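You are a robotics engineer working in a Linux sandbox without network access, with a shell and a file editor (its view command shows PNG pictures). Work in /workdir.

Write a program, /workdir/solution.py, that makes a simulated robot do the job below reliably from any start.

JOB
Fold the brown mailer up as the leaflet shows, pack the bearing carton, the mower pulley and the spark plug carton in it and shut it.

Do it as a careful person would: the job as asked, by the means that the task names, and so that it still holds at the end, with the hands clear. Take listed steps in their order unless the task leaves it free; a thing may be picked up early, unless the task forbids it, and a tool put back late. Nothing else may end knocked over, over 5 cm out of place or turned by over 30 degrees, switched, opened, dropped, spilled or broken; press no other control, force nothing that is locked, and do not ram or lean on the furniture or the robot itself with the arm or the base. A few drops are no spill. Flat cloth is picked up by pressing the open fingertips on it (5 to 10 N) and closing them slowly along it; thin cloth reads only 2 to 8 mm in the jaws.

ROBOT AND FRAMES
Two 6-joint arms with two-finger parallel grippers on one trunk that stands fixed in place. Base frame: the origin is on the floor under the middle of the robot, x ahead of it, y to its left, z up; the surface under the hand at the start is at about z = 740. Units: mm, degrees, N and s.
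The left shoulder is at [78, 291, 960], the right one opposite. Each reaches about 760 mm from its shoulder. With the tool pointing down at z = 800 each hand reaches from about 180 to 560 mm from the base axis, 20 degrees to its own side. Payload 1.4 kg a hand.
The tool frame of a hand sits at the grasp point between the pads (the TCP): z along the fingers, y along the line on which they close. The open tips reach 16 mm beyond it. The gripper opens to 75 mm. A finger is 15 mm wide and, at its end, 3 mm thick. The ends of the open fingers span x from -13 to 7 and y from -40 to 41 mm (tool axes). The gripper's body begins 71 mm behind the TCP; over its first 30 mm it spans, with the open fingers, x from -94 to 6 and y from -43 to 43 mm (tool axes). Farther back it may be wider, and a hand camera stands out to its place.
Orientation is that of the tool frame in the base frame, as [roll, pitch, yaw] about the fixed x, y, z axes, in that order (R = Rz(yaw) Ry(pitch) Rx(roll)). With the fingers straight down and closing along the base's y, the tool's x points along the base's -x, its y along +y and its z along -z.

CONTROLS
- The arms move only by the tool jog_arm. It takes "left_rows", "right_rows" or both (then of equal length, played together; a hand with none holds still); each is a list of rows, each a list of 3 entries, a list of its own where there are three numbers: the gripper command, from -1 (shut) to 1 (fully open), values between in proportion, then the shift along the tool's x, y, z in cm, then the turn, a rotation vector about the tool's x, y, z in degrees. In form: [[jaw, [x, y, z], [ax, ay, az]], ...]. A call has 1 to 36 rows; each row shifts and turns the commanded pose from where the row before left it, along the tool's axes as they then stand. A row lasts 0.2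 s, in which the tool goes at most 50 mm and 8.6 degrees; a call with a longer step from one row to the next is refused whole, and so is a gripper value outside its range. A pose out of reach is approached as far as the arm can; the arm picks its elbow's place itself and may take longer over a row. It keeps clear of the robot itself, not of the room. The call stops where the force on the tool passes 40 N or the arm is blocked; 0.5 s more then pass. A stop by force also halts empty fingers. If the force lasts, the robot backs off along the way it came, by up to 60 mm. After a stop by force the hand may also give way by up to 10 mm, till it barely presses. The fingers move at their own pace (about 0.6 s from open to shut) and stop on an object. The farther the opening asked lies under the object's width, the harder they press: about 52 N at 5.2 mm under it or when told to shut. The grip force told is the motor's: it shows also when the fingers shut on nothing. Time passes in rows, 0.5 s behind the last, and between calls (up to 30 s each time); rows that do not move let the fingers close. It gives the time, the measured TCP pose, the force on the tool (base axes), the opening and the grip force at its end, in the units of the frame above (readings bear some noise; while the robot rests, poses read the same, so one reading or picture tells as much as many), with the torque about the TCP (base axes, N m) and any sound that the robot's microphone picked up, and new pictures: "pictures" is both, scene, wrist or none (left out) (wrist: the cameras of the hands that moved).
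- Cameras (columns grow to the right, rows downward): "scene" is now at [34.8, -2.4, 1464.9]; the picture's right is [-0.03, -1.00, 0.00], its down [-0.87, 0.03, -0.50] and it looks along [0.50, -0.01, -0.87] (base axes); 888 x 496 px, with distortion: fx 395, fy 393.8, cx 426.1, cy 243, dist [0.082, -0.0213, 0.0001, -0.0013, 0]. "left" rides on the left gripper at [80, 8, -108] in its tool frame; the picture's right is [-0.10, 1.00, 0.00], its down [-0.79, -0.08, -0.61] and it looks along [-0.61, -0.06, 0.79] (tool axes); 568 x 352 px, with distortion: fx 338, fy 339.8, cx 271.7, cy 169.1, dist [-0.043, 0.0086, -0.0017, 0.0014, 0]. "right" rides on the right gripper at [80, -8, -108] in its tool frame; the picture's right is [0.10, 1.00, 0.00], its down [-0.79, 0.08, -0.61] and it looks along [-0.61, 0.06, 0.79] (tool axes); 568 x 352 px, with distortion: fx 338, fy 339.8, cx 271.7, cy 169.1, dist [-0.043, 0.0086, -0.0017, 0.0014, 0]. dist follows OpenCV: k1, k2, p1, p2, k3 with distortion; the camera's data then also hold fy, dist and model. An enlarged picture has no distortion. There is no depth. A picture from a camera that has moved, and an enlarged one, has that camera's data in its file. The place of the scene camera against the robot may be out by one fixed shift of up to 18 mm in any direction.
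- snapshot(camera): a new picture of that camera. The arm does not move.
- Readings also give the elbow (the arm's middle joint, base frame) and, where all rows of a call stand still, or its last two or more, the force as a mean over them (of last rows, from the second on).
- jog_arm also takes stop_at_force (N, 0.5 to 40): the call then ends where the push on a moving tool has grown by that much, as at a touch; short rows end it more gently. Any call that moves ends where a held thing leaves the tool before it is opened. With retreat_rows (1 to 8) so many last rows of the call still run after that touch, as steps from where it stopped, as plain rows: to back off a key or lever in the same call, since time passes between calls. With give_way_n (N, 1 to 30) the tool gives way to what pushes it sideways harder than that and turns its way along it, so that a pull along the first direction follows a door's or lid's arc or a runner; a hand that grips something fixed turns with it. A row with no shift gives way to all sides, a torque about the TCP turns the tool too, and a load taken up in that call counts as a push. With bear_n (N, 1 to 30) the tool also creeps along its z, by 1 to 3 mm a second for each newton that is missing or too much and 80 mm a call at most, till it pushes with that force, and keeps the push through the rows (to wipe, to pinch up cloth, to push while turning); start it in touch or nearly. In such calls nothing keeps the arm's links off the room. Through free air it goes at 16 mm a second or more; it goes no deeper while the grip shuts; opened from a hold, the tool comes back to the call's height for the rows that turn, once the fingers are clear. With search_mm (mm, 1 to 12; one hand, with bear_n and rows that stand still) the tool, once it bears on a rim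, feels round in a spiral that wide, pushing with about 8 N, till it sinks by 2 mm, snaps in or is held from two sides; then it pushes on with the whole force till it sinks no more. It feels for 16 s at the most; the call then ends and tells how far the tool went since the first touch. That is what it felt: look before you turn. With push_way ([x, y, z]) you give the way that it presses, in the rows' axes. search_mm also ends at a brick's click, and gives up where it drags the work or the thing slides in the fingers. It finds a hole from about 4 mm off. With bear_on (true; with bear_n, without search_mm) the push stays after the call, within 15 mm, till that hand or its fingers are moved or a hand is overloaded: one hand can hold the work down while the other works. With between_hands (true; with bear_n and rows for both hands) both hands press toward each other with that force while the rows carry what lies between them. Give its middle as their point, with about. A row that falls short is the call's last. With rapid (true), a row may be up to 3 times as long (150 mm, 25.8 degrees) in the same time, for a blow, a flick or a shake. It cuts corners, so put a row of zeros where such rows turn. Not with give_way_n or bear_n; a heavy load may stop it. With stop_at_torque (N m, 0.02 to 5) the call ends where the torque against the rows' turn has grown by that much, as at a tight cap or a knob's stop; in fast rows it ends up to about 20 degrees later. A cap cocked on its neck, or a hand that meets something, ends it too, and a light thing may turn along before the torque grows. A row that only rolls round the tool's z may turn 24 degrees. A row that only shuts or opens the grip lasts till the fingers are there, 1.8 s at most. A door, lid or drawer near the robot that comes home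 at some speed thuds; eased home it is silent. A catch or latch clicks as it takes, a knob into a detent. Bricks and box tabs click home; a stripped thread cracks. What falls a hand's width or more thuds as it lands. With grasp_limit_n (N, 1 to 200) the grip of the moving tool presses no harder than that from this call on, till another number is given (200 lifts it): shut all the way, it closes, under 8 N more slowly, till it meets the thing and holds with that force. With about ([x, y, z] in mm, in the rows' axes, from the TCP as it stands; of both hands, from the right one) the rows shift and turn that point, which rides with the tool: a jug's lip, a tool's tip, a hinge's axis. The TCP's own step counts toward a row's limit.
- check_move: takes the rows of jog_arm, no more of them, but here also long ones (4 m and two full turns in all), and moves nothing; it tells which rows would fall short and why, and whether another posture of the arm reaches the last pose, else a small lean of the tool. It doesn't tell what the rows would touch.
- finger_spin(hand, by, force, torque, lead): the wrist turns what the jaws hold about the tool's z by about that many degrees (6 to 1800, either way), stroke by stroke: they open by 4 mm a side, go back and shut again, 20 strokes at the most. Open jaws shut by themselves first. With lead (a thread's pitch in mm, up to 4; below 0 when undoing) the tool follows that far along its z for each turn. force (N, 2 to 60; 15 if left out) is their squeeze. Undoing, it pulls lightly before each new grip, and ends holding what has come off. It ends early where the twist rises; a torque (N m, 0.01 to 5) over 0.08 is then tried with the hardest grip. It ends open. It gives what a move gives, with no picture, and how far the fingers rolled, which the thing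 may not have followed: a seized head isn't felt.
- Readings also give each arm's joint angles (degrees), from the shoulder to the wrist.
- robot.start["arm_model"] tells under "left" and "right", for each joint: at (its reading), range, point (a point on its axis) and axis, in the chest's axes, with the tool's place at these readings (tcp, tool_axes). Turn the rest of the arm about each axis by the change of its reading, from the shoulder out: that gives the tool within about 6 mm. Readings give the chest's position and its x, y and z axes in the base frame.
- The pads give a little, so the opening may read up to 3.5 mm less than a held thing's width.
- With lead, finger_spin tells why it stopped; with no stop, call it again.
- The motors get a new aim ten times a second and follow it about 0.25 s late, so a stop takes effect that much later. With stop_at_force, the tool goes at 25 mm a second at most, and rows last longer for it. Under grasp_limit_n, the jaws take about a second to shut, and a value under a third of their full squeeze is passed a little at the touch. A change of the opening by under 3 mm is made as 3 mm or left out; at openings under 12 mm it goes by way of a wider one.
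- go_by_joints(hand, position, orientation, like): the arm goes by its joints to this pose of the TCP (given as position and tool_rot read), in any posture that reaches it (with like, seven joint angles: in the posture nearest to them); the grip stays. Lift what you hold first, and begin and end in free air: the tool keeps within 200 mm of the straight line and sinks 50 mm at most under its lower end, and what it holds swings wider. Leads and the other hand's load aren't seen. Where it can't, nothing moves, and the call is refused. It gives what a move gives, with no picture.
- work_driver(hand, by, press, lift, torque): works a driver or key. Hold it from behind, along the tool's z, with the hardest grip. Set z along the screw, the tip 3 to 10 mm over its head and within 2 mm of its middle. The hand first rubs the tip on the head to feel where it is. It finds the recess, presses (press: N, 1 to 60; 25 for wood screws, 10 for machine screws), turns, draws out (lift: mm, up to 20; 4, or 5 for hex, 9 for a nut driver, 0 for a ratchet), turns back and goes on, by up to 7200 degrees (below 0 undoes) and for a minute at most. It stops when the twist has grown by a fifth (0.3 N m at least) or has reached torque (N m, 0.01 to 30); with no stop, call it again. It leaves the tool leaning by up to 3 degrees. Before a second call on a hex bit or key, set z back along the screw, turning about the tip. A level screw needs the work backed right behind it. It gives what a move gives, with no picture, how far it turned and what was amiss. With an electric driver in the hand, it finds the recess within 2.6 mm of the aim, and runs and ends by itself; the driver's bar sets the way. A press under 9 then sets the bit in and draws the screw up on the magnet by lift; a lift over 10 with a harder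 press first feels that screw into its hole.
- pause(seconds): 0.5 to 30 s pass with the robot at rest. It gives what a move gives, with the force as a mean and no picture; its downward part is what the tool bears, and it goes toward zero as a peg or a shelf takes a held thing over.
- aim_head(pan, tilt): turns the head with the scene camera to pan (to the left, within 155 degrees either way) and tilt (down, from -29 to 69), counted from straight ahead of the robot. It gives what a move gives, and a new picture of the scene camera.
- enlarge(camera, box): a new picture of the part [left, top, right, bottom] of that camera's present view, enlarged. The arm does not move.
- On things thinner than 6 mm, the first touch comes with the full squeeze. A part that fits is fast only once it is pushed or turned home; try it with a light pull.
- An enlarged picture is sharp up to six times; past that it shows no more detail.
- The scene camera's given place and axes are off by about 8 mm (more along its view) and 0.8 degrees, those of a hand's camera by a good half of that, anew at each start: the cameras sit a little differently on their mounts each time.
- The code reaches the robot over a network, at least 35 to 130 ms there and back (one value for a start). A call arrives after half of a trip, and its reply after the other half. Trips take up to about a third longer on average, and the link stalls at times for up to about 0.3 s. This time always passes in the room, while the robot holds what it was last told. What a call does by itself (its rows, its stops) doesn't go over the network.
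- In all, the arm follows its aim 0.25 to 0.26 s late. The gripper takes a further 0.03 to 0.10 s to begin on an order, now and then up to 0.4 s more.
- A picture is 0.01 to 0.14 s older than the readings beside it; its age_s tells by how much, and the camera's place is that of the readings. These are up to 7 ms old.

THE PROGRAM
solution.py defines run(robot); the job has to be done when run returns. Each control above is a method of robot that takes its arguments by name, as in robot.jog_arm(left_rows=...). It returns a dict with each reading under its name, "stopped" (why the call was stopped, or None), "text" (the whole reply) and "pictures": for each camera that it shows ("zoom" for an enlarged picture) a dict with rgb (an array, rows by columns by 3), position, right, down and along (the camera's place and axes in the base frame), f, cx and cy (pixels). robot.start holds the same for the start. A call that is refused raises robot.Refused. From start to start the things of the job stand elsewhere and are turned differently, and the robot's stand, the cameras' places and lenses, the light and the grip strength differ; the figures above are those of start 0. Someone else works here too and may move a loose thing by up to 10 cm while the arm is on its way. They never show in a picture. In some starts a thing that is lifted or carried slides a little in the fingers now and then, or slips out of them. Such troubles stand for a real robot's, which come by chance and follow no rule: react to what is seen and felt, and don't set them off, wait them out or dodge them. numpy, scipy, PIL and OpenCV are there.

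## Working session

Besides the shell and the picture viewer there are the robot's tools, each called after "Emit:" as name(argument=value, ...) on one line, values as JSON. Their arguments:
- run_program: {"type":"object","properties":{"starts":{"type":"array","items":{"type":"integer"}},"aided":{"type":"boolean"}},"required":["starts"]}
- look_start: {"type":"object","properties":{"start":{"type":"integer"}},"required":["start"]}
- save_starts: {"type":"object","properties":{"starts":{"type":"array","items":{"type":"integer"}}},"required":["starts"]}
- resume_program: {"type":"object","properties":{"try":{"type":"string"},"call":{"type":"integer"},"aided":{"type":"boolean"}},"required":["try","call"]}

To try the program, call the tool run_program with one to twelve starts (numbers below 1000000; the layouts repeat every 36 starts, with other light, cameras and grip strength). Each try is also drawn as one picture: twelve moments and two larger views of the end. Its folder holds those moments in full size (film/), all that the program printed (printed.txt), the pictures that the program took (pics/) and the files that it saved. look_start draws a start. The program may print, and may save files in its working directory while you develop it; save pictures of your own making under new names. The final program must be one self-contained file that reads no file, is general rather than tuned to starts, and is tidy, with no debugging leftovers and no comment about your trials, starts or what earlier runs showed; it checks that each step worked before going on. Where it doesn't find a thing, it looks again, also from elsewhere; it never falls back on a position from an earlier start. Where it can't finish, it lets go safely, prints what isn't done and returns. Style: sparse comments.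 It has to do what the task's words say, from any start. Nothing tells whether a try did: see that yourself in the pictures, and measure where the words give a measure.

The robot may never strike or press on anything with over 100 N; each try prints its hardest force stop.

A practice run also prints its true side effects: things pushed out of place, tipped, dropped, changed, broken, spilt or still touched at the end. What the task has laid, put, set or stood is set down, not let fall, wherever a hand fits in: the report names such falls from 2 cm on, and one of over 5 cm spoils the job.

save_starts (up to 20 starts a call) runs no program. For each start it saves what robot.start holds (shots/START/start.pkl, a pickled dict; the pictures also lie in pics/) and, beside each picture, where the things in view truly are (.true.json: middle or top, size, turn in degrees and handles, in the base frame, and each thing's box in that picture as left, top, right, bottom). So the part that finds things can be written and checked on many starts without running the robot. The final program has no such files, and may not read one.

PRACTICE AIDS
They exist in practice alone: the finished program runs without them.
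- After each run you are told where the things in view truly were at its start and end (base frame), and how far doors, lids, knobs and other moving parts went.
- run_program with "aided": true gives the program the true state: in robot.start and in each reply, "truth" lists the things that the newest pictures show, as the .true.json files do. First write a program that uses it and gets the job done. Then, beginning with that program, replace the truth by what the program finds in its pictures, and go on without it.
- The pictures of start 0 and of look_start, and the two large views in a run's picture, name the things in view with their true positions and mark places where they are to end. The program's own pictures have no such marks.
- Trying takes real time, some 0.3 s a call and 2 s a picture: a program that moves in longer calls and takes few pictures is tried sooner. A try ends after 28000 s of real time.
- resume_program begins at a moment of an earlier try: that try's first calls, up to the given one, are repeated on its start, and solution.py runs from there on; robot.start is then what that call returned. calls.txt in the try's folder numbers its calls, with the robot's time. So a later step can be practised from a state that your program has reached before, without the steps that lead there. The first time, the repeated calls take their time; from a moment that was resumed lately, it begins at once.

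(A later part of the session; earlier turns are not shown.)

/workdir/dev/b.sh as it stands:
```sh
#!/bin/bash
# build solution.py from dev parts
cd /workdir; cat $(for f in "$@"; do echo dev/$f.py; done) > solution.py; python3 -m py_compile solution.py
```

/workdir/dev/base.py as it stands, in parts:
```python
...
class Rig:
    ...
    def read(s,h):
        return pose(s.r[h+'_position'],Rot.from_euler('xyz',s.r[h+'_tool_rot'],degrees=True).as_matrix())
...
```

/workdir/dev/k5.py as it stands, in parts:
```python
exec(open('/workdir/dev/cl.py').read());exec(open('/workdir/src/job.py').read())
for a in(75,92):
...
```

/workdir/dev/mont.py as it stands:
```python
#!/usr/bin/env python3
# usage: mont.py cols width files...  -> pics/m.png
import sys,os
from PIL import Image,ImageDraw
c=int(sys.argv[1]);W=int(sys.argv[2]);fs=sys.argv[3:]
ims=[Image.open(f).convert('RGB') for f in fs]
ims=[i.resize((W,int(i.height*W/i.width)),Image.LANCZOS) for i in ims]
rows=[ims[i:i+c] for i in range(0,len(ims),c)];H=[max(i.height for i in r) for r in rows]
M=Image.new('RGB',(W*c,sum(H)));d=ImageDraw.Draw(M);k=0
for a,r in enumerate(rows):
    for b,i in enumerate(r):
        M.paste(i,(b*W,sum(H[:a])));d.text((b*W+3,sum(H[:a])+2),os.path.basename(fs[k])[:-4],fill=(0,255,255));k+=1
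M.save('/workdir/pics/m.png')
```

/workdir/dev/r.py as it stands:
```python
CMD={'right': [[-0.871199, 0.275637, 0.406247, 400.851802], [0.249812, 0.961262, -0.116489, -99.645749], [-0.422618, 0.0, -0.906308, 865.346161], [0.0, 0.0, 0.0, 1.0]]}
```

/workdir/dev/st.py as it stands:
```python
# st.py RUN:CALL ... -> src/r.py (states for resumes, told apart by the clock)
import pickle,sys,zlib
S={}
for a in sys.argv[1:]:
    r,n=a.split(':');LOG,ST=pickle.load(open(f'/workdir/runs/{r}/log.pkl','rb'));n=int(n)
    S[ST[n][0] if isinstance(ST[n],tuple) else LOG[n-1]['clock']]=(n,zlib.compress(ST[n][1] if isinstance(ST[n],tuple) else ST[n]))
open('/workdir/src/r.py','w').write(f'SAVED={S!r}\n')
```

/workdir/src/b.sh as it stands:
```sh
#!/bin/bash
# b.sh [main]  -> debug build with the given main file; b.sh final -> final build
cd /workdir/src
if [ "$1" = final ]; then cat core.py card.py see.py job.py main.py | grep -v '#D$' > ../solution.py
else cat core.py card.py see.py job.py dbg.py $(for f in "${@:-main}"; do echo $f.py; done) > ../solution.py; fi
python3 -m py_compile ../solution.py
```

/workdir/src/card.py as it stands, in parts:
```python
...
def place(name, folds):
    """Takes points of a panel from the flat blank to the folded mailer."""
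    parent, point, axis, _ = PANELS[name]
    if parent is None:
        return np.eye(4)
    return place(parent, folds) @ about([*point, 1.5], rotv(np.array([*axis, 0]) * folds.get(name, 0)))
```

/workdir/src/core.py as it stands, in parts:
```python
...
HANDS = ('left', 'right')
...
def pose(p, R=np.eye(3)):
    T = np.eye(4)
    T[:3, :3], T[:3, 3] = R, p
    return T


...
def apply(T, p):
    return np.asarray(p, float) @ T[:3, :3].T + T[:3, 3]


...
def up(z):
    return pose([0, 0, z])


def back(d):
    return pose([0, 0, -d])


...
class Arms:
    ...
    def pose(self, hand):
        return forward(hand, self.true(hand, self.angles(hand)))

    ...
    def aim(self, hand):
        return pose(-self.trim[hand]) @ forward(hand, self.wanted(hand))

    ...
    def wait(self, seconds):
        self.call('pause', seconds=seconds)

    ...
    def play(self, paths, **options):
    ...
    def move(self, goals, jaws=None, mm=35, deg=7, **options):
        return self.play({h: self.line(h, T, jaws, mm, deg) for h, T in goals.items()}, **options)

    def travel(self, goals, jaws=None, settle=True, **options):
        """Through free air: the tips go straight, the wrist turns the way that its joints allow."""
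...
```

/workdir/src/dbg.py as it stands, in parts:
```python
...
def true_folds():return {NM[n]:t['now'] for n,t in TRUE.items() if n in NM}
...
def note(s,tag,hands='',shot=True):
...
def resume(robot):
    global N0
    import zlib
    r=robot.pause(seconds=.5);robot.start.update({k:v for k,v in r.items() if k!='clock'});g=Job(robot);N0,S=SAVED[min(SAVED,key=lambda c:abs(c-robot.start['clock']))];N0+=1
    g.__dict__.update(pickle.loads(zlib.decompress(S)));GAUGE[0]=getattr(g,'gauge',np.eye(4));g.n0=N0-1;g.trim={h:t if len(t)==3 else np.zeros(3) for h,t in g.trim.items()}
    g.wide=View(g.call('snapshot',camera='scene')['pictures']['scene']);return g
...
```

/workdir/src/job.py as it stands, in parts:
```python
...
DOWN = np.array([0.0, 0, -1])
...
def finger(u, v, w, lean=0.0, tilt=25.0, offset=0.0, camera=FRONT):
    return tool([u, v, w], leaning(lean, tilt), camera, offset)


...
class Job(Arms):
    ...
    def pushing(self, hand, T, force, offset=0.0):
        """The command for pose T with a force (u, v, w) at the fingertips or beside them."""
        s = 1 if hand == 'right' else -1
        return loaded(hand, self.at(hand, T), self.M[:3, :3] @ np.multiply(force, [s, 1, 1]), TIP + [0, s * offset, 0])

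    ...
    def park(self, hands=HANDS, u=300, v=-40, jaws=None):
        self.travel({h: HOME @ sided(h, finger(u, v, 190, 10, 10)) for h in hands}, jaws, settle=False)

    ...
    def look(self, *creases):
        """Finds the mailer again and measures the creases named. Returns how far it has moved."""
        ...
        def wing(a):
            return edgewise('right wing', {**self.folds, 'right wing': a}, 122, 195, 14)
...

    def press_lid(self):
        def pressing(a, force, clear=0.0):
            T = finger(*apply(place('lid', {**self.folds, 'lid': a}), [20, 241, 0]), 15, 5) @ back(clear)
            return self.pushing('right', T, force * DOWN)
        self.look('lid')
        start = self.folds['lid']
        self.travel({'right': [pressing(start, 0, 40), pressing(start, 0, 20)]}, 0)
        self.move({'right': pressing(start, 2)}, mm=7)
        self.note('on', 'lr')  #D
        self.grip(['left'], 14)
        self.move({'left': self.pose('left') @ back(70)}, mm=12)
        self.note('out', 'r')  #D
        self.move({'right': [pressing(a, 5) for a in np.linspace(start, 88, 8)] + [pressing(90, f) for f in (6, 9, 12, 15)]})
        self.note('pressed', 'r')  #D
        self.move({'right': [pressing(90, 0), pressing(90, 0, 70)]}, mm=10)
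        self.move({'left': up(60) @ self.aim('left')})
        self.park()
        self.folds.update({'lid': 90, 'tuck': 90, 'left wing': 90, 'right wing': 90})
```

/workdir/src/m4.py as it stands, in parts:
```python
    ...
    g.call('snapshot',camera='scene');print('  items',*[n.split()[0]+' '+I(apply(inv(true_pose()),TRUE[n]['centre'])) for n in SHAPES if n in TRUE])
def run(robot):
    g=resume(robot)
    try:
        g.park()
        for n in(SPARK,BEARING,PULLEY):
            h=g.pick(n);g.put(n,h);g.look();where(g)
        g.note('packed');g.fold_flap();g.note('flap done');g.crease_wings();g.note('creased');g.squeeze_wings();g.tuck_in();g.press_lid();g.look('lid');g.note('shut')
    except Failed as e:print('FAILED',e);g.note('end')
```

View /workdir/pics/m.png

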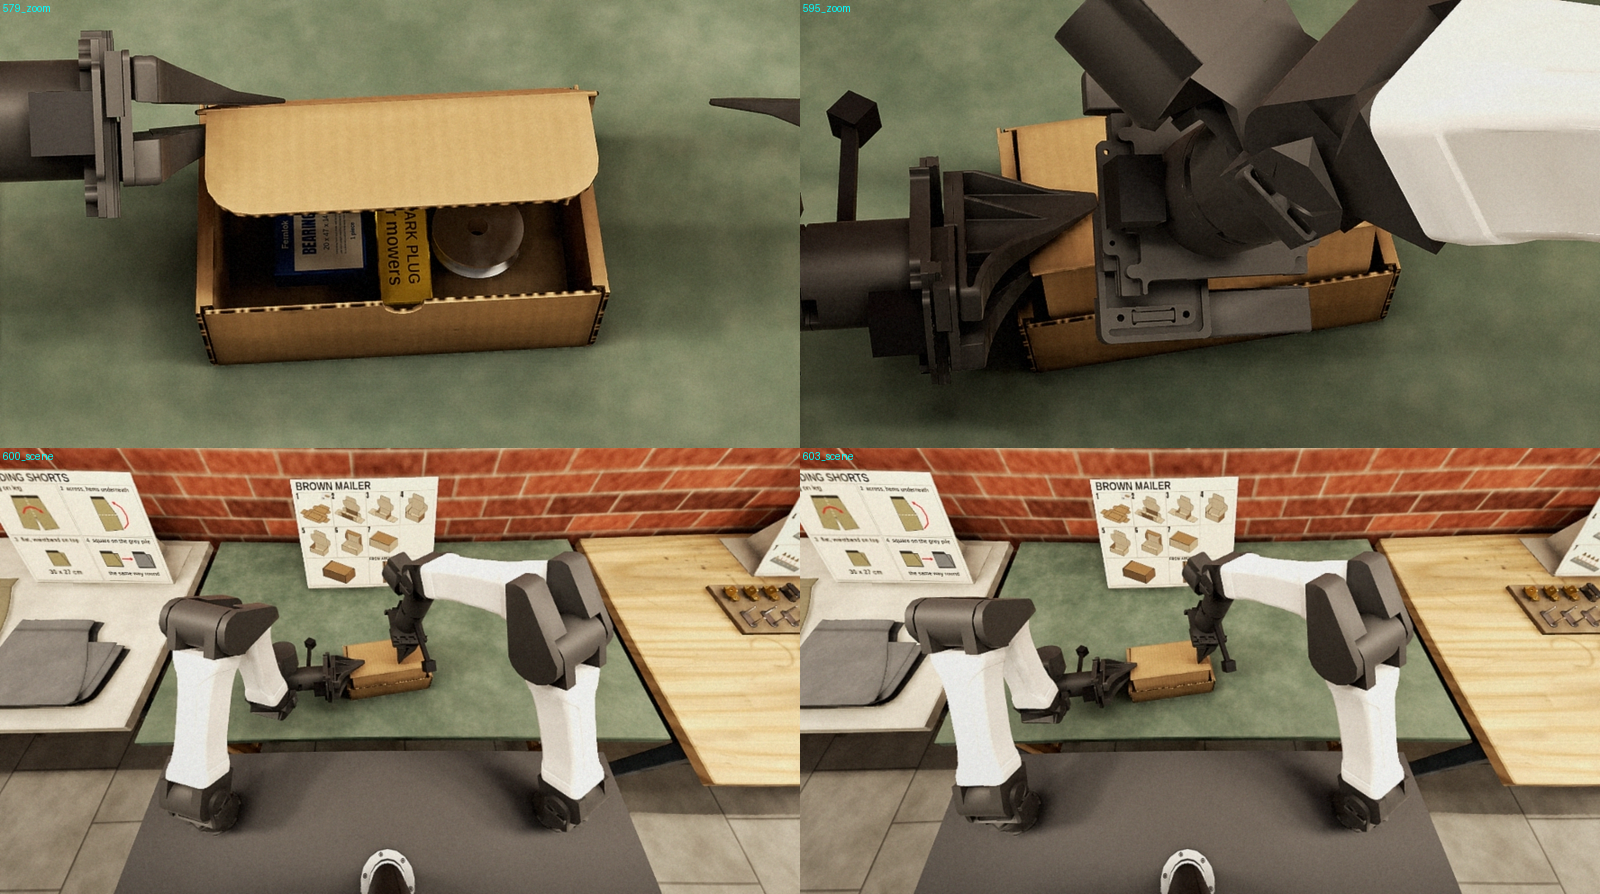

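```bash
cd /workdir && python3 - <<'E'
s=open('src/job.py').read()
i=s.index('    def press_lid(self):')
s=s[:i]+'''    def on_lid(self, hand, a, r, force, clear=0.0):
        """The command for a fingertip that presses on the lid at angle a, at r from its crease."""
        T = finger(*apply(place('lid', {**self.folds, 'lid': a}), [35, 133.2 + r, 0]), 20, 5) @ back(clear)
        return self.pushing(hand, T, force * DOWN)

    def hand_over(self):
        """The right hand pins lid and box near the crease while the left one slips out from under its wing."""
        self.look('lid')
        start = self.folds['lid']
        self.travel({'right': [self.on_lid('right', start, 50, 0, d) for d in (70, 20)]}, 0)
        self.move({'right': [self.on_lid('right', start, 50, f) for f in (0, 5, 10)]}, mm=7)
        self.note('on', 'lr')  #D
        held = self.pose('left')
        self.play({'left': [(held @ back(d), 16) for d in (0, 0, 0, *range(5, 90, 7))]})
        self.note('out', 'lr')  #D
        self.move({'right': self.on_lid('right', 82, 50, 12)}, mm=5)
        self.folds.update({'lid': 80, 'left wing': 100})
        self.note('held', 'r')  #D

    def press_lid(self, force=15):
        self.look('lid')
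        start = self.folds['lid']
        self.travel({'left': [up(90) @ self.aim('left')] + [self.on_lid('left', start, 108, 0, d) for d in (70, 20)]}, 0)
        self.move({'left': [self.on_lid('left', start, 108, 0), self.on_lid('left', 90, 108, force)]}, mm=6)
        self.note('pressed', 'lr')  #D
        self.move({h: [self.pose(h), up(70) @ self.pose(h)] for h in HANDS}, mm=10)
        self.park()
        self.folds.update({'lid': 90, 'tuck': 90, 'left wing': 90, 'right wing': 90})
'''
open('src/job.py','w').write(s)
open('src/m5.py','w').write('''def run(robot):
    g=resume(robot)
    try:
        g.hand_over();g.press_lid();g.look('lid');g.note('shut');g.wait(20);g.note('later');print(true_folds())
    except Failed as e:print('FAILED',e);g.note('end')
''')
E
python3 dev/st.py 067_start7:538 && src/b.sh r m5
```

```text
(no output)
```

Emit:
resume_program(try="067_start7", call=538, aided=true)

```text
start 7: the program ran to its end; ended at 889 s after 28 calls; force stops 0; side effects: none; picture: runs/068_start7/film.png
truly, at the start (base frame, mm): brown mailer middle [367.0, -46.0, 741.0], turned -90.0 degrees; bearing carton middle [418.0, 270.0, 748.0], turned 34.0 degrees; brown mailer inside top [371.0, -46.0, 743.0], turned -90.0 degrees; mower pulley middle [452.0, -342.0, 748.0], turned -23.0 degrees; spark plug carton middle [492.0, 403.0, 749.0], turned -170.0 degrees; brown mailer left inner wall middle [368.0, 169.0, 741.0], turned to 0.0 degrees (shut 90.0, open 0.0); brown mailer right front ear middle [268.0, -180.0, 741.0], turned to -0.0 degrees (shut 90.0, open 0.0); brown mailer right outer wall middle [367.0, -188.0, 741.0], turned to 0.0 degrees (shut 90.0, open 0.0); brown mailer front wall middle [268.0, -45.0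, 741.0], turned to 0.0 degrees (shut 90.0, open 0.0); brown mailer left wall top middle [368.0, 133.0, 741.0], turned to 0.0 degrees (shut 90.0, open 0.0); brown mailer right wall top middle [366.0, -225.0, 741.0], turned to 0.0 degrees (shut 90.0, open 0.0); brown mailer left outer wall middle [368.0, 96.0, 741.0], turned to 0.0 degrees (shut 90.0, open 0.0); brown mailer left front ear middle [269.0, 90.0, 741.0], turned to -0.0 degrees (shut 90.0, open 0.0); brown mailer right inner wall middle [366.0, -261.0, 741.0], turned to 0.0 degrees (shut 90.0, open 0.0); brown mailer right back ear middle [465.0, -181.0, 741.0], turned to 0.0 degrees (shut 90.0, open 0.0); brown mailer back wall middle [467.0, -46.0, 741.0], turned to -0.0 degrees (shut 90.0, open 0.0)
truly, at the end (base frame, mm): brown mailer middle [411.0, -2.0, 741.0], turned -81.0 degrees; bearing carton middle [409.0, 44.0, 751.0], turned 9.0 degrees; brown mailer inside top [415.0, -2.0, 743.0], turned -81.0 degrees; spark plug carton middle [408.0, -6.0, 752.0], turned -171.0 degrees; brown mailer right wall top middle [427.0, -106.0, 809.0], turned to 81.6 degrees (shut 90.0, open 0.0); brown mailer left wall top middle [394.0, 102.0, 809.0], turned to 85.6 degrees (shut 90.0, open 0.0); brown mailer right front ear middle [391.0, -112.0, 774.0], turned to 89.6 degrees (shut 90.0, open 0.0); brown mailer right outer wall middle [428.0, -109.0, 775.0], turned to 89.6 degrees (shut 90.0, open 0.0); brown mailer left outer wall middle [394.0, 105.0, 775.0], turned to 89.6 degrees (shut 90.0, open 0.0); brown mailer left front ear middle [358.0, 96.0, 774.0], turned to 89.6 degrees (shut 90.0, open 0.0); brown mailer right inner wall middle [427.0, -102.0, 776.0], turned to 97.7 degrees (shut 90.0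, open 0.0); brown mailer left inner wall middle [395.0, 98.0, 776.0], turned to 93.8 degrees (shut 90.0, open 0.0); brown mailer right lid wing middle [425.0, -93.0, 782.0], turned to 102.8 degrees (shut 90.0, open 0.0); brown mailer left lid wing middle [396.0, 88.0, 782.0], turned to 103.2 degrees (shut 90.0, open 0.0); brown mailer right back ear middle [463.0, -101.0, 773.0], turned to 89.6 degrees (shut 90.0, open 0.0); brown mailer lid middle [411.0, -2.0, 806.0], turned to 90.9 degrees (shut 90.0, open 0.0)
truly, parts that move: brown mailer left inner wall turns from 90 (shut) to 0 (open) degrees: 0 at the start, 0 to 93.8 on the way, 93.8 at the end; brown mailer right front ear turns from 90 (shut) to 0 (open) degrees: -0 at the start, -0 to 89.6 on the way, 89.6 at the end; brown mailer right outer wall turns from 90 (shut) to 0 (open) degrees: 0 at the start, 0 to 89.6 on the way, 89.6 at the end; brown mailer front wall turns from 90 (shut) to 0 (open) degrees: 0 at the start, 0 to 89.5 on the way, 89.2 at the end; brown mailer left wall top turns from 90 (shut) to 0 (open) degrees: 0 at the start, 0 to 85.6 on the way, 85.6 at the end; brown mailer right wall top turns from 90 (shut) to 0 (open) degrees: 0 at the start, 0 to 81.6 on the way, 81.6 at the end; brown mailer left outer wall turns from 90 (shut) to 0 (open) degrees: 0 at the start, 0 to 89.6 on the way, 89.6 at the end; brown mailer left front ear turns from 90 (shut) to 0 (open) degrees: -0 at the start, -0 to 89.6 on the way, 89.6 at the end
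  saw 410,-12,-82 e1,-2,1 0.36 lid=69/72
  saw 410,-12,-82 e1,-2,1 0.36 lid=69/72
  saw 410,-12,-82 e1,-2,1 0.36 lid=69/72
on #550 845s (-1,2,0,-1/0) L[-57,-10,90 e8,-6,15 w8] R[38,22,83 e-14,14,29 w0] back=90 front=88 lfe=90 li=94 lo=90 lt=86 lw=172 lid=72 rbe=90 rfe=90 ri=98 ro=90 rt=82 rw=103 tuck=100
out #552 849s (-1,2,0,-1/0) L[-144,-6,99 e1,0,-2 w16] R[39,22,82 e-14,13,27 w0] lw=103
held #554 850s (-1,2,0,-1/0) R[40,17,65 e-17,16,27 w0] lid=91
  saw 411,-11,-83 e0,-1,0 0.86 lid=79/91
pressed #560 863s (0,1,0,0/0) L[-52,-47,64 e27,18,39 w0] R[40,17,66 e-17,16,28 w0] tuck=89
  saw 411,-11,-83 e1,-1,0 0.84 lid=88/91
shut #564 868s (-1,1,0,0/0)
later #566 889s (-1,1,0,0/0)
{'left wing': 103.2, 'left top': 85.6, 'left inner': 93.8, 'left outer': 89.6, 'left front ear': 89.6, 'lid': 90.9, 'tuck': 88.7, 'front': 89.2, 'back': 91.1, 'right wing': 102.8, 'right top': 81.6, 'right inner': 97.7, 'right front ear': 89.6, 'right outer': 89.6, 'right back ear': 89.6}
```

```bash
cd /workdir; ls runs/068_start7/pics | tail -12; f=$(ls runs/068_start7/pics/*zoom.png | tail -1); python3 - <<'E'
import pickle,numpy as np
from PIL import Image
im=Image.open('/workdir/shots/7/pics/000_scene.png');print(im.size)
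E
ls pics | head -40; python3 dev/mont.py 1 900 $f
```

```text
613_scene.json
613_scene.png
614_zoom.json
614_zoom.png
619_scene.json
619_scene.png
622_zoom.json
622_zoom.png
623_scene.json
623_scene.png
625_scene.json
625_scene.png
(888, 496)
c
c0.png
c1.png
c2.png
m.png
```

View /workdir/pics/m.png

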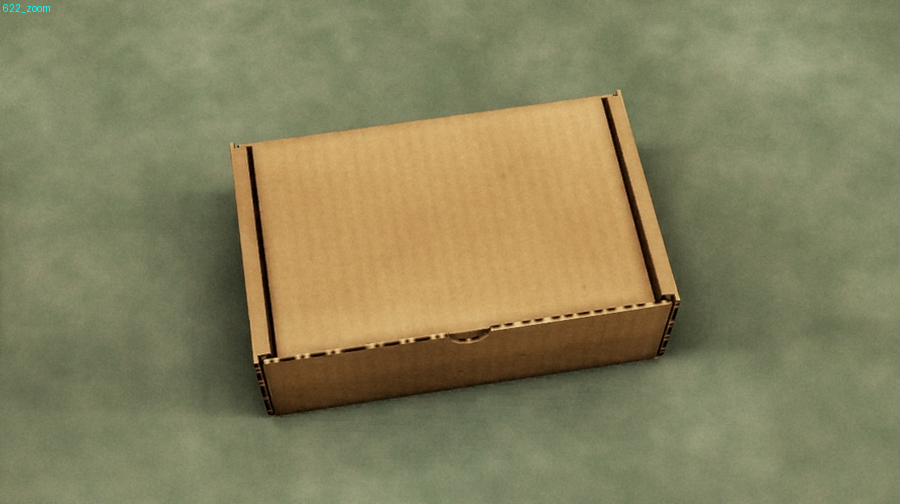

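```bash
cd /workdir && ls runs | head -8; ls runs/001*/pics | head; python3 - <<'E'
import glob
from PIL import Image
for f in sorted(glob.glob('/workdir/runs/00[1-3]*/pics/*zoom.png')):print(f,Image.open(f).size)
E
```

```text
002_start0
003_start0
004_start0
005_start0
006_start0
007_start0
008_start0
009_start0
/workdir/runs/002_start0/pics/002_zoom.png (888, 498)
/workdir/runs/003_start0/pics/002_zoom.png (888, 498)
/workdir/runs/003_start0/pics/003_zoom.png (888, 498)
/workdir/runs/003_start0/pics/004_zoom.png (888, 498)
/workdir/runs/003_start0/pics/005_zoom.png (888, 498)
/workdir/runs/003_start0/pics/006_zoom.png (888, 498)ls: cannot access 'runs/001*/pics': No such file or directory
```

```bash
cd /workdir && python3 dev/mont.py 2 800 runs/002_start0/pics/002_zoom.png runs/003_start0/pics/00{2,3,4,5,6}_zoom.png
```

```text
(no output)
```

View /workdir/pics/m.png

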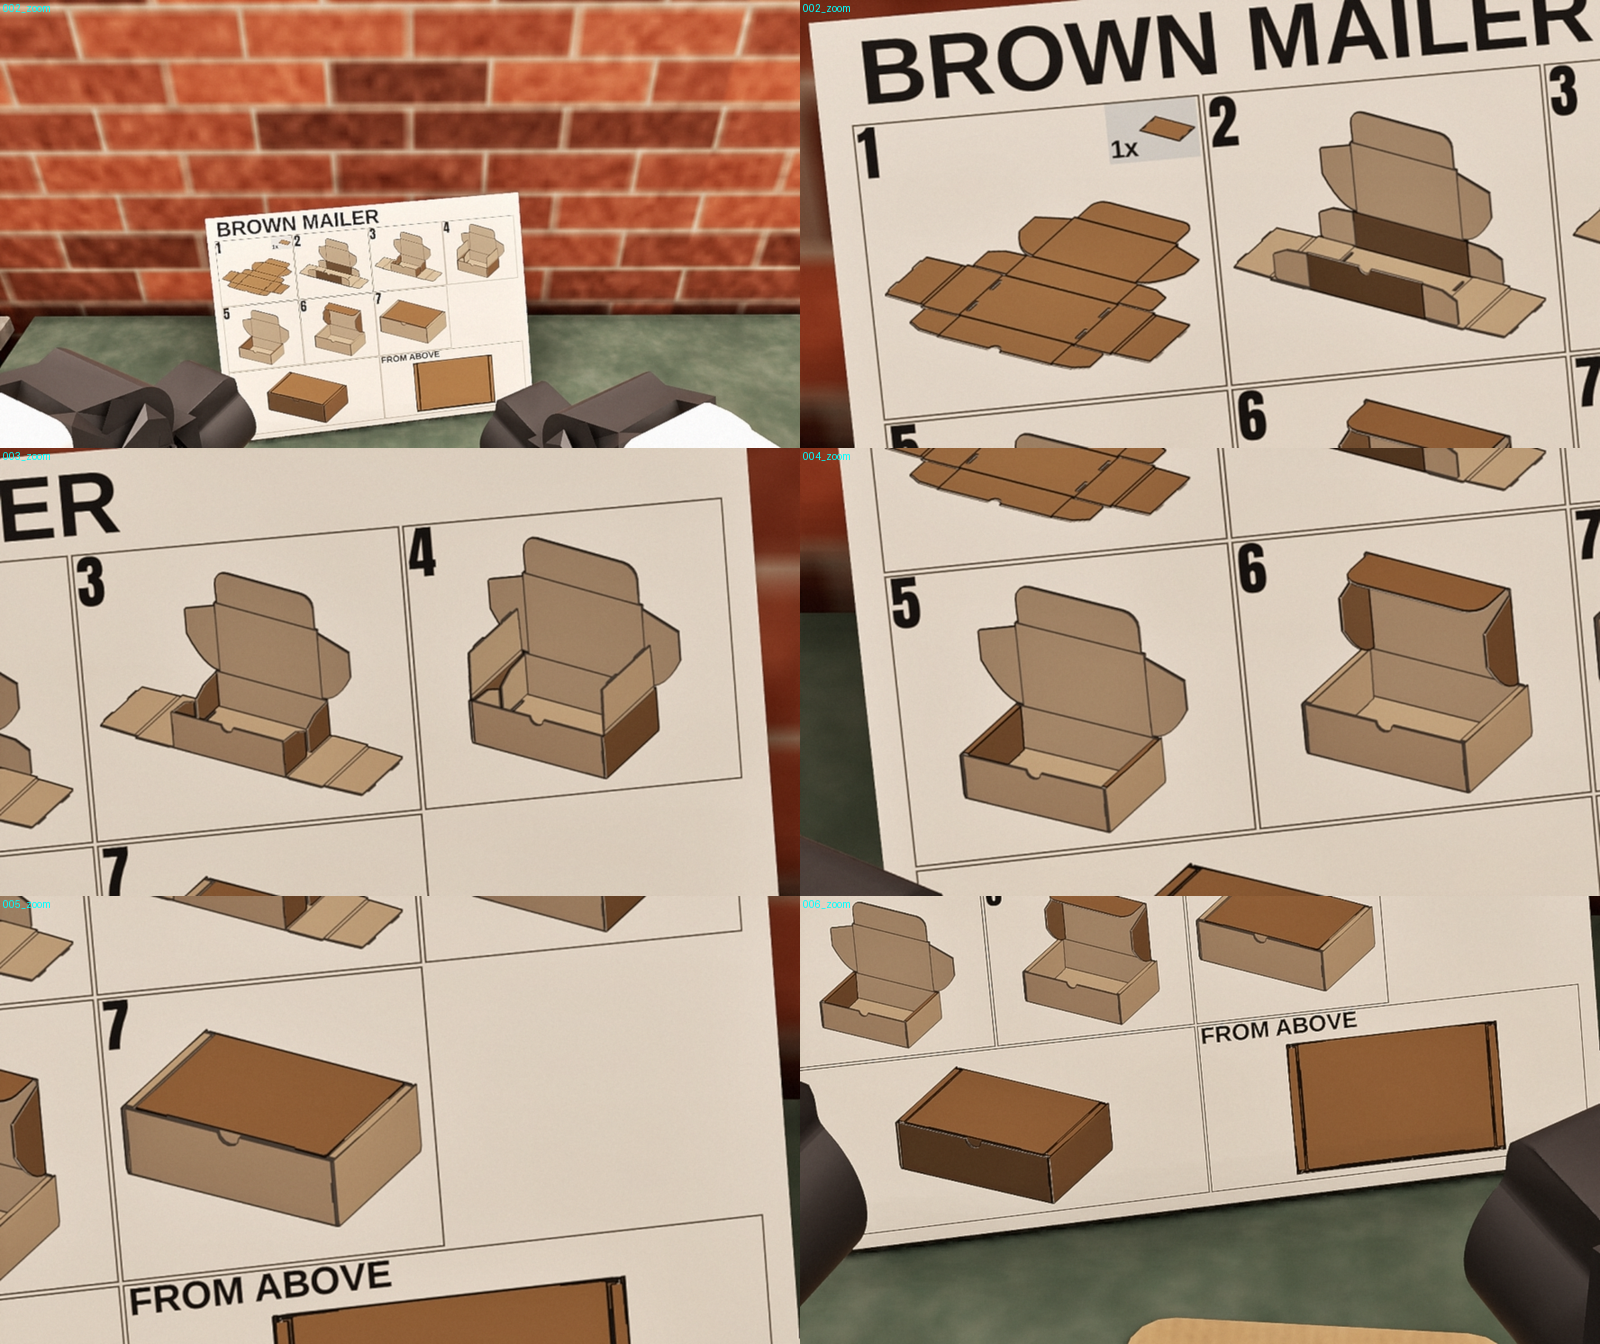

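```bash
cd /workdir && ls runs/063_start7; for r in 061 062 063 066; do echo == $r; if [ -f runs/${r}_start7/solution.py ]; then tail -14 runs/${r}_start7/solution.py | cut -c1-200 | sed -n '/^def run/,$p'; fi; grep -v '^ >>' runs/${r}_start7/printed.txt | cut -c1-170 | tail -42; done
```

```text
calls.txt
film
film.png
log.pkl
pics
printed.txt
solution.py
== 061
def run(robot):
    g=resume(robot)
    try:
        g.bring(455,'back');g.note('far')
        for h in HANDS:g.turn_ear(h,'back')
        g.look('back');g.note('ears')
        g.raise_wall('front');g.press_wall('front');g.look('back');g.note('front')
        for h in HANDS:g.turn_ear(h,'front')
        g.park();g.look('back');g.note('walls')
    except Failed as e:print('FAILED',e);g.note('end')
  saw 366,-3,-91 e1,0,0 0.95 back=87/-99
  saw 376,1,-93 e0,-46,-1 0.09 back=85/-99
  saw 421,-1,-91 e1,-1,0 0.92 back=82/-99
  saw 431,-1,-90 e0,0,0 0.91 back=81/-99
  saw 438,0,-90 e0,-1,0 0.90 back=81/-99
  saw 441,0,-90 e0,0,0 0.89 back=81/-99
  saw 444,0,-90 e0,-1,0 0.91 back=81/-99
far #142 186s (0,1,0,0/0) lbe=-3 rbe=-4
  saw 444,0,-90 e0,-1,0 0.89 back=81/-99
ear #151 199s (0,5,0,-1/0) L[-149,69,43 e0,3,4 w2] back=91 lbe=2 lw=-4
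turned #153 204s (-1,7,1,-2/0) L[-64,47,45 e4,5,6 w2] lbe=147 lw=-1
in #159 228s (-1,10,0,-2/0) back=86 lbe=88
  saw 453,1,-92 e0,0,0 0.90 back=85/86
  saw 453,1,-92 e0,0,0 0.90 back=85/86
ear #171 244s (0,1,1,0/0) R[149,65,40 e0,0,1 w2] back=91 rbe=0
turned #173 250s (0,3,1,1/0) R[65,44,40 e-3,3,1 w2] lid=-10 rbe=147 rw=126
in #179 273s (2,7,0,0/0) back=87 rbe=88 rw=75
  saw 460,0,-92 e0,-1,0 0.74 back=85/87
ears #181 273s (0,1,0,0/0)
  saw 460,-1,-92 e0,-1,0 0.73
lifted #187 285s (4,-10,24,0/10) L[-122,-101,37 e-56,-11,-17 w75] R[127,-104,40 e61,-16,-16 w75] front=-2 lfe=-4
  saw 447,-1,-92 e0,-1,0 0.55 lfe=9/1 rfe=8/0
  saw 447,-2,-92 e0,-1,0 0.57 lfe=7/1 rfe=7/0
  saw 447,-2,-92 e0,-1,0 0.56 lfe=7/1 rfe=8/0
FAILED the mailer was lost from sight
end #197 291s (1,-11,1,0/0) lfe=1
== 062
def run(robot):
    g=resume(robot)
    try:
        for h in HANDS:g.turn_ear(h,'back')
        g.look('back');g.note('ears')
        g.raise_wall('front');g.press_wall('front');g.look('back');g.note('front')
        for h in HANDS:g.turn_ear(h,'front')
        g.park();g.look('back');g.note('walls')
    except Failed as e:print('FAILED',e);g.note('end')
  saw 443,0,-90 e0,-1,0 0.89 back=81/-99
ear #153 200s (0,3,1,-1/0) L[-154,68,44 e1,2,5 w2] back=91 rbe=-4
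turned #155 206s (0,6,1,-2/0) L[-60,45,45 e3,6,6 w2] lbe=148
in #161 229s (0,10,0,-2/0) back=86 lbe=88
  saw 453,1,-92 e0,-1,0 0.89 back=87/86
  saw 453,1,-92 e0,-1,0 0.90 back=87/86
ear #172 245s (0,2,1,0/0) R[158,67,40 e3,1,1 w2] back=90 rbe=0
turned #174 250s (-1,5,2,1/1) R[60,39,41 e-3,1,2 w2] lo=-4 rbe=145
in #180 274s (1,9,0,1/0) back=86 lo=0 rbe=86
  saw 461,0,-91 e-1,-1,0 0.84 back=86/86
ears #182 274s (1,1,0,0/0)
  saw 461,-1,-91 e0,-1,0 0.85
buckled #188 285s (0,5,0,0/0) L[-121,-87,11 e-68,-11,-4 w75] R[122,-88,12 e70,-13,-5 w75] lfe=18 rfe=18
lifted #190 288s (1,5,3,0/2) L[-71,-89,45 e-8,0,-6 w75] R[72,-89,49 e8,-1,-2 w75] back=84 lfe=82 rfe=87
  saw 457,1,-91 e-1,0,0 0.58 lfe=34/40 rfe=34/42
  saw 457,0,-91 e-1,0,0 0.58 lfe=36/40 rfe=34/42
  saw 457,1,-91 e-1,0,0 0.59 lfe=36/40 rfe=34/42
FAILED the mailer was lost from sight
end #200 294s (0,-3,1,0/0) lfe=40 rfe=42
== 063
def run(robot):
    g=resume(robot)
    try:
        g.raise_wall('front');g.press_wall('front');g.look('back');g.note('front')
        for h in HANDS:g.turn_ear(h,'front')
        g.park();g.look('back');g.note('walls')
    except Failed as e:print('FAILED',e);g.note('end')
  saw 461,-1,-91 e0,-1,0 0.84
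buckled #190 286s (0,5,0,0/0) L[-120,-87,12 e-67,-11,-4 w75] R[123,-87,12 e71,-13,-4 w75] back=84 lbe=88 lfe=19 rbe=86 rfe=18
lifted #192 289s (5,5,2,0/1) L[-69,-87,49 e-6,2,-2 w75] R[73,-90,48 e9,-2,-4 w75] lfe=81 rfe=90
  saw 458,-5,-91 e1,-1,0 0.86 lfe=34/39 rfe=40/45
set #198 295s (-1,1,0,0/0) L[-166,-102,50 e0,0,1 w75] R[158,-102,48 e1,-1,-1 w75] lfe=39 rfe=45
pinch #201 301s (0,2,1,0/0) L[-131,-105,25 e1,-1,1 w2] R[131,-106,25 e-1,-2,1 w2] rfe=40
regrip #209 313s (-1,4,2,1/1) L[-132,-78,44 e0,2,0 w2] R[132,-79,46 e0,1,3 w2] front=39
over #213 320s (2,7,4,-1/3) L[-139,-39,36 e1,4,4 w2] R[139,-39,40 e0,4,7 w2] front=133 lfe=-12 rfe=-10
  saw 448,-3,-91 e0,0,0 0.72 front=134/133
one hand #221 337s (0,0,4,0/3) L[-141,-50,36 e1,4,4 w2] R[47,-51,45 e0,-1,-2 w0] back=80 rfe=-0
on wall #223 340s (-2,1,3,1/1) L[-142,-49,34 e0,4,1 w2] R[50,-39,31 e-20,14,24 w0] front=137 rfe=-3
let go #226 343s (-2,4,0,1/0) R[51,-41,28 e-19,13,21 w0] lfe=-6
flat #231 358s (-2,4,0,1/0) R[51,-34,16 e-28,29,48 w0] front=155 lfe=-51 rfe=-51
up #234 364s (-2,4,1,1/0) front=91 lfe=-14 rfe=-11
  saw 452,-4,-90 e0,0,0 0.86 back=81/79
front #238 368s (0,0,0,0/0)
  saw 452,-4,-90 e1,-1,0 0.78 front=98/91
ear #247 383s (-1,0,1,0/0) L[-151,-57,40 e-3,-1,1 w2] lfe=12
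turned #249 388s (-1,3,1,-1/1) L[-68,-43,40 e-1,2,1 w2] lfe=151
in #255 412s (-2,3,0,-1/0) lfe=88
  saw 454,-2,-91 e0,-1,1 0.78 front=90/90
ear #263 425s (0,1,1,-1/0) R[147,-57,37 e-1,0,-2 w2] rfe=12
turned #265 430s (0,2,1,-1/0) R[66,-45,36 e0,1,-2 w2] rfe=151
in #271 454s (0,2,0,-1/0) rfe=89
  saw 454,-3,-91 e0,-1,1 0.86 back=81/79
walls #274 456s (0,1,0,-1/0)
== 066
def run(robot):
    g=resume(robot)
    try:
        for h in('right','left'):
            o=other(h)
            if h=='right':
                g.tilt_wall(h,'back',88);g.tilt_wall(o,'front',85.5);g.leave([o],30,60);g.wall_angle('front');g.note('front set');print(true_folds()['front'])
            held=g.hold_box(o)
            if h=='right':g.move({h:g.pose(h)});g.leave([h],30,70);g.park([h])
            g.carry_box(o,held,on_table(395,0,-90));g.note('carried',o[0]);n=g.clicks;print(true_folds()['front'],true_folds()['back'])
            g.roll_side(h,held);g.latch_side(h);g.park([h])
            if g.clicks==n:raise Failed('no click')
            g.free_box(o,held);g.look();g.note('side')
    except Failed as e:print('FAILED',e);g.note('end')
tilt #299 474s (1,1,0,0/0) L[-104,-25,47 e2,1,1 w2] front=86
  saw 459,-3,-91 e-1,-1,1 0.68 back=87/86
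  flute front 86.5 0.27
front set #303 477s (1,1,0,-1/0)
86.0
  saw 460,-3,-91 e-1,-1,0 0.71
astride #311 485s (1,1,0,0/0) L[-105,9,23 e0,2,0 w2]
carried #318 494s (16,28,1,13/0) L[-102,11,25 e3,4,2 w2] lbe=76 lfe=76 rbe=86
86.0 85.8
  saw 422,-17,-77 e0,-1,0 0.80
  saw 422,-16,-77 e0,-1,0 0.88
under #327 505s (0,0,15,0/8) L[-108,9,26 e1,3,3 w2] R[227,-3,9 e-1,-3,-2 w0] lbe=89 lfe=92 lo=8
press #329 509s (1,0,1,0/0) L[-109,8,25 e51,44,38 w2] R[227,-4,8 e-1,-4,-3 w0] lo=1 ri=4 ro=7 rt=4
90 #331 514s (0,-1,1,0/0) R[125,-6,89 e3,-2,-3 w68] rbe=89 ri=6 ro=86 rt=7
top #333 517s (0,-1,1,0/0) R[90,-9,72 e3,4,12 w68] ri=13 ro=90 rt=38
roll #335 520s (-1,-1,0,0/0) R[80,-11,53 e17,17,5 w58] rbe=97 rfe=95 rt=84
roll #340 526s (-9,-2,0,-2/0) R[75,-16,39 e20,3,7 w42] lbe=92 rbe=90 rfe=90 ri=34 rt=98
roll #342 529s (-9,-2,0,-2/0) R[76,-19,8 e5,13,12 w42] ri=52
roll #344 532s (-10,-2,1,-3/0) R[96,-18,8 e-13,-6,-2 w10] ri=109 rt=71
shut #346 533s (-9,-1,1,-2/0) R[97,-16,8 e-12,-4,-2 w9]
open #349 536s (-9,-1,1,-2/0) R[103,-5,90 e-2,-5,-5 w34] ri=100 rt=79
apex #354 543s (-9,-1,1,-2/0) R[114,-60,24 e-1,2,2 w0]
  saw 418,-16,-79 e1,-1,0 0.93
side #361 553s (-1,1,0,0/0) back=89 lbe=88
  saw 418,-16,-79 e0,-1,0 0.88
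astride #368 561s (2,1,1,0/0) R[105,5,22 e0,-2,-1 w8]
carried #371 563s (1,2,1,0/0) R[105,6,23 e0,-1,1 w8]
88.0 88.7
  saw 396,-1,-90 e1,-1,1 0.81
under #378 572s (0,1,16,-1/8) L[-225,-16,11 e3,-15,0 w0] R[108,5,23 e-1,-2,1 w8]
press #380 577s (1,0,0,-1/0) L[-225,-16,11 e3,-15,0 w0] R[106,1,20 e-42,47,34 w8] li=4 lo=8 lt=5 rt=82
90 #382 582s (1,0,0,-1/0) L[-123,-18,91 e2,-15,-2 w68] lo=86 lt=7
top #384 585s (1,0,0,-1/0) L[-91,-26,71 e2,-12,9 w69] li=13 lo=90 lt=36
roll #386 588s (3,0,0,0/0) L[-81,-28,46 e-11,-8,-9 w55] lt=93
roll #389 592s (8,1,0,0/0) L[-77,-28,26 e-22,-20,-15 w43] li=40 lt=100 ri=98
roll #392 596s (5,2,0,0/0) L[-81,-26,3 e-7,-6,-1 w42] lfe=90 li=52
roll #395 600s (3,2,1,0/0) L[-102,-23,3 e10,-14,-9 w8] li=105 lt=75
shut #397 602s (3,2,1,0/0) L[-102,-23,3 e10,-14,-9 w8]
open #400 605s (4,2,0,-1/0) L[-93,-8,78 e13,-8,-17 w34] li=100 lt=80
apex #404 610s (4,2,0,-1/0) L[-102,-2,69 e28,49,39 w0] li=94 lt=86
  saw 398,-5,-90 e0,0,0 0.81
side #411 620s (0,0,0,0/0) front=89
```

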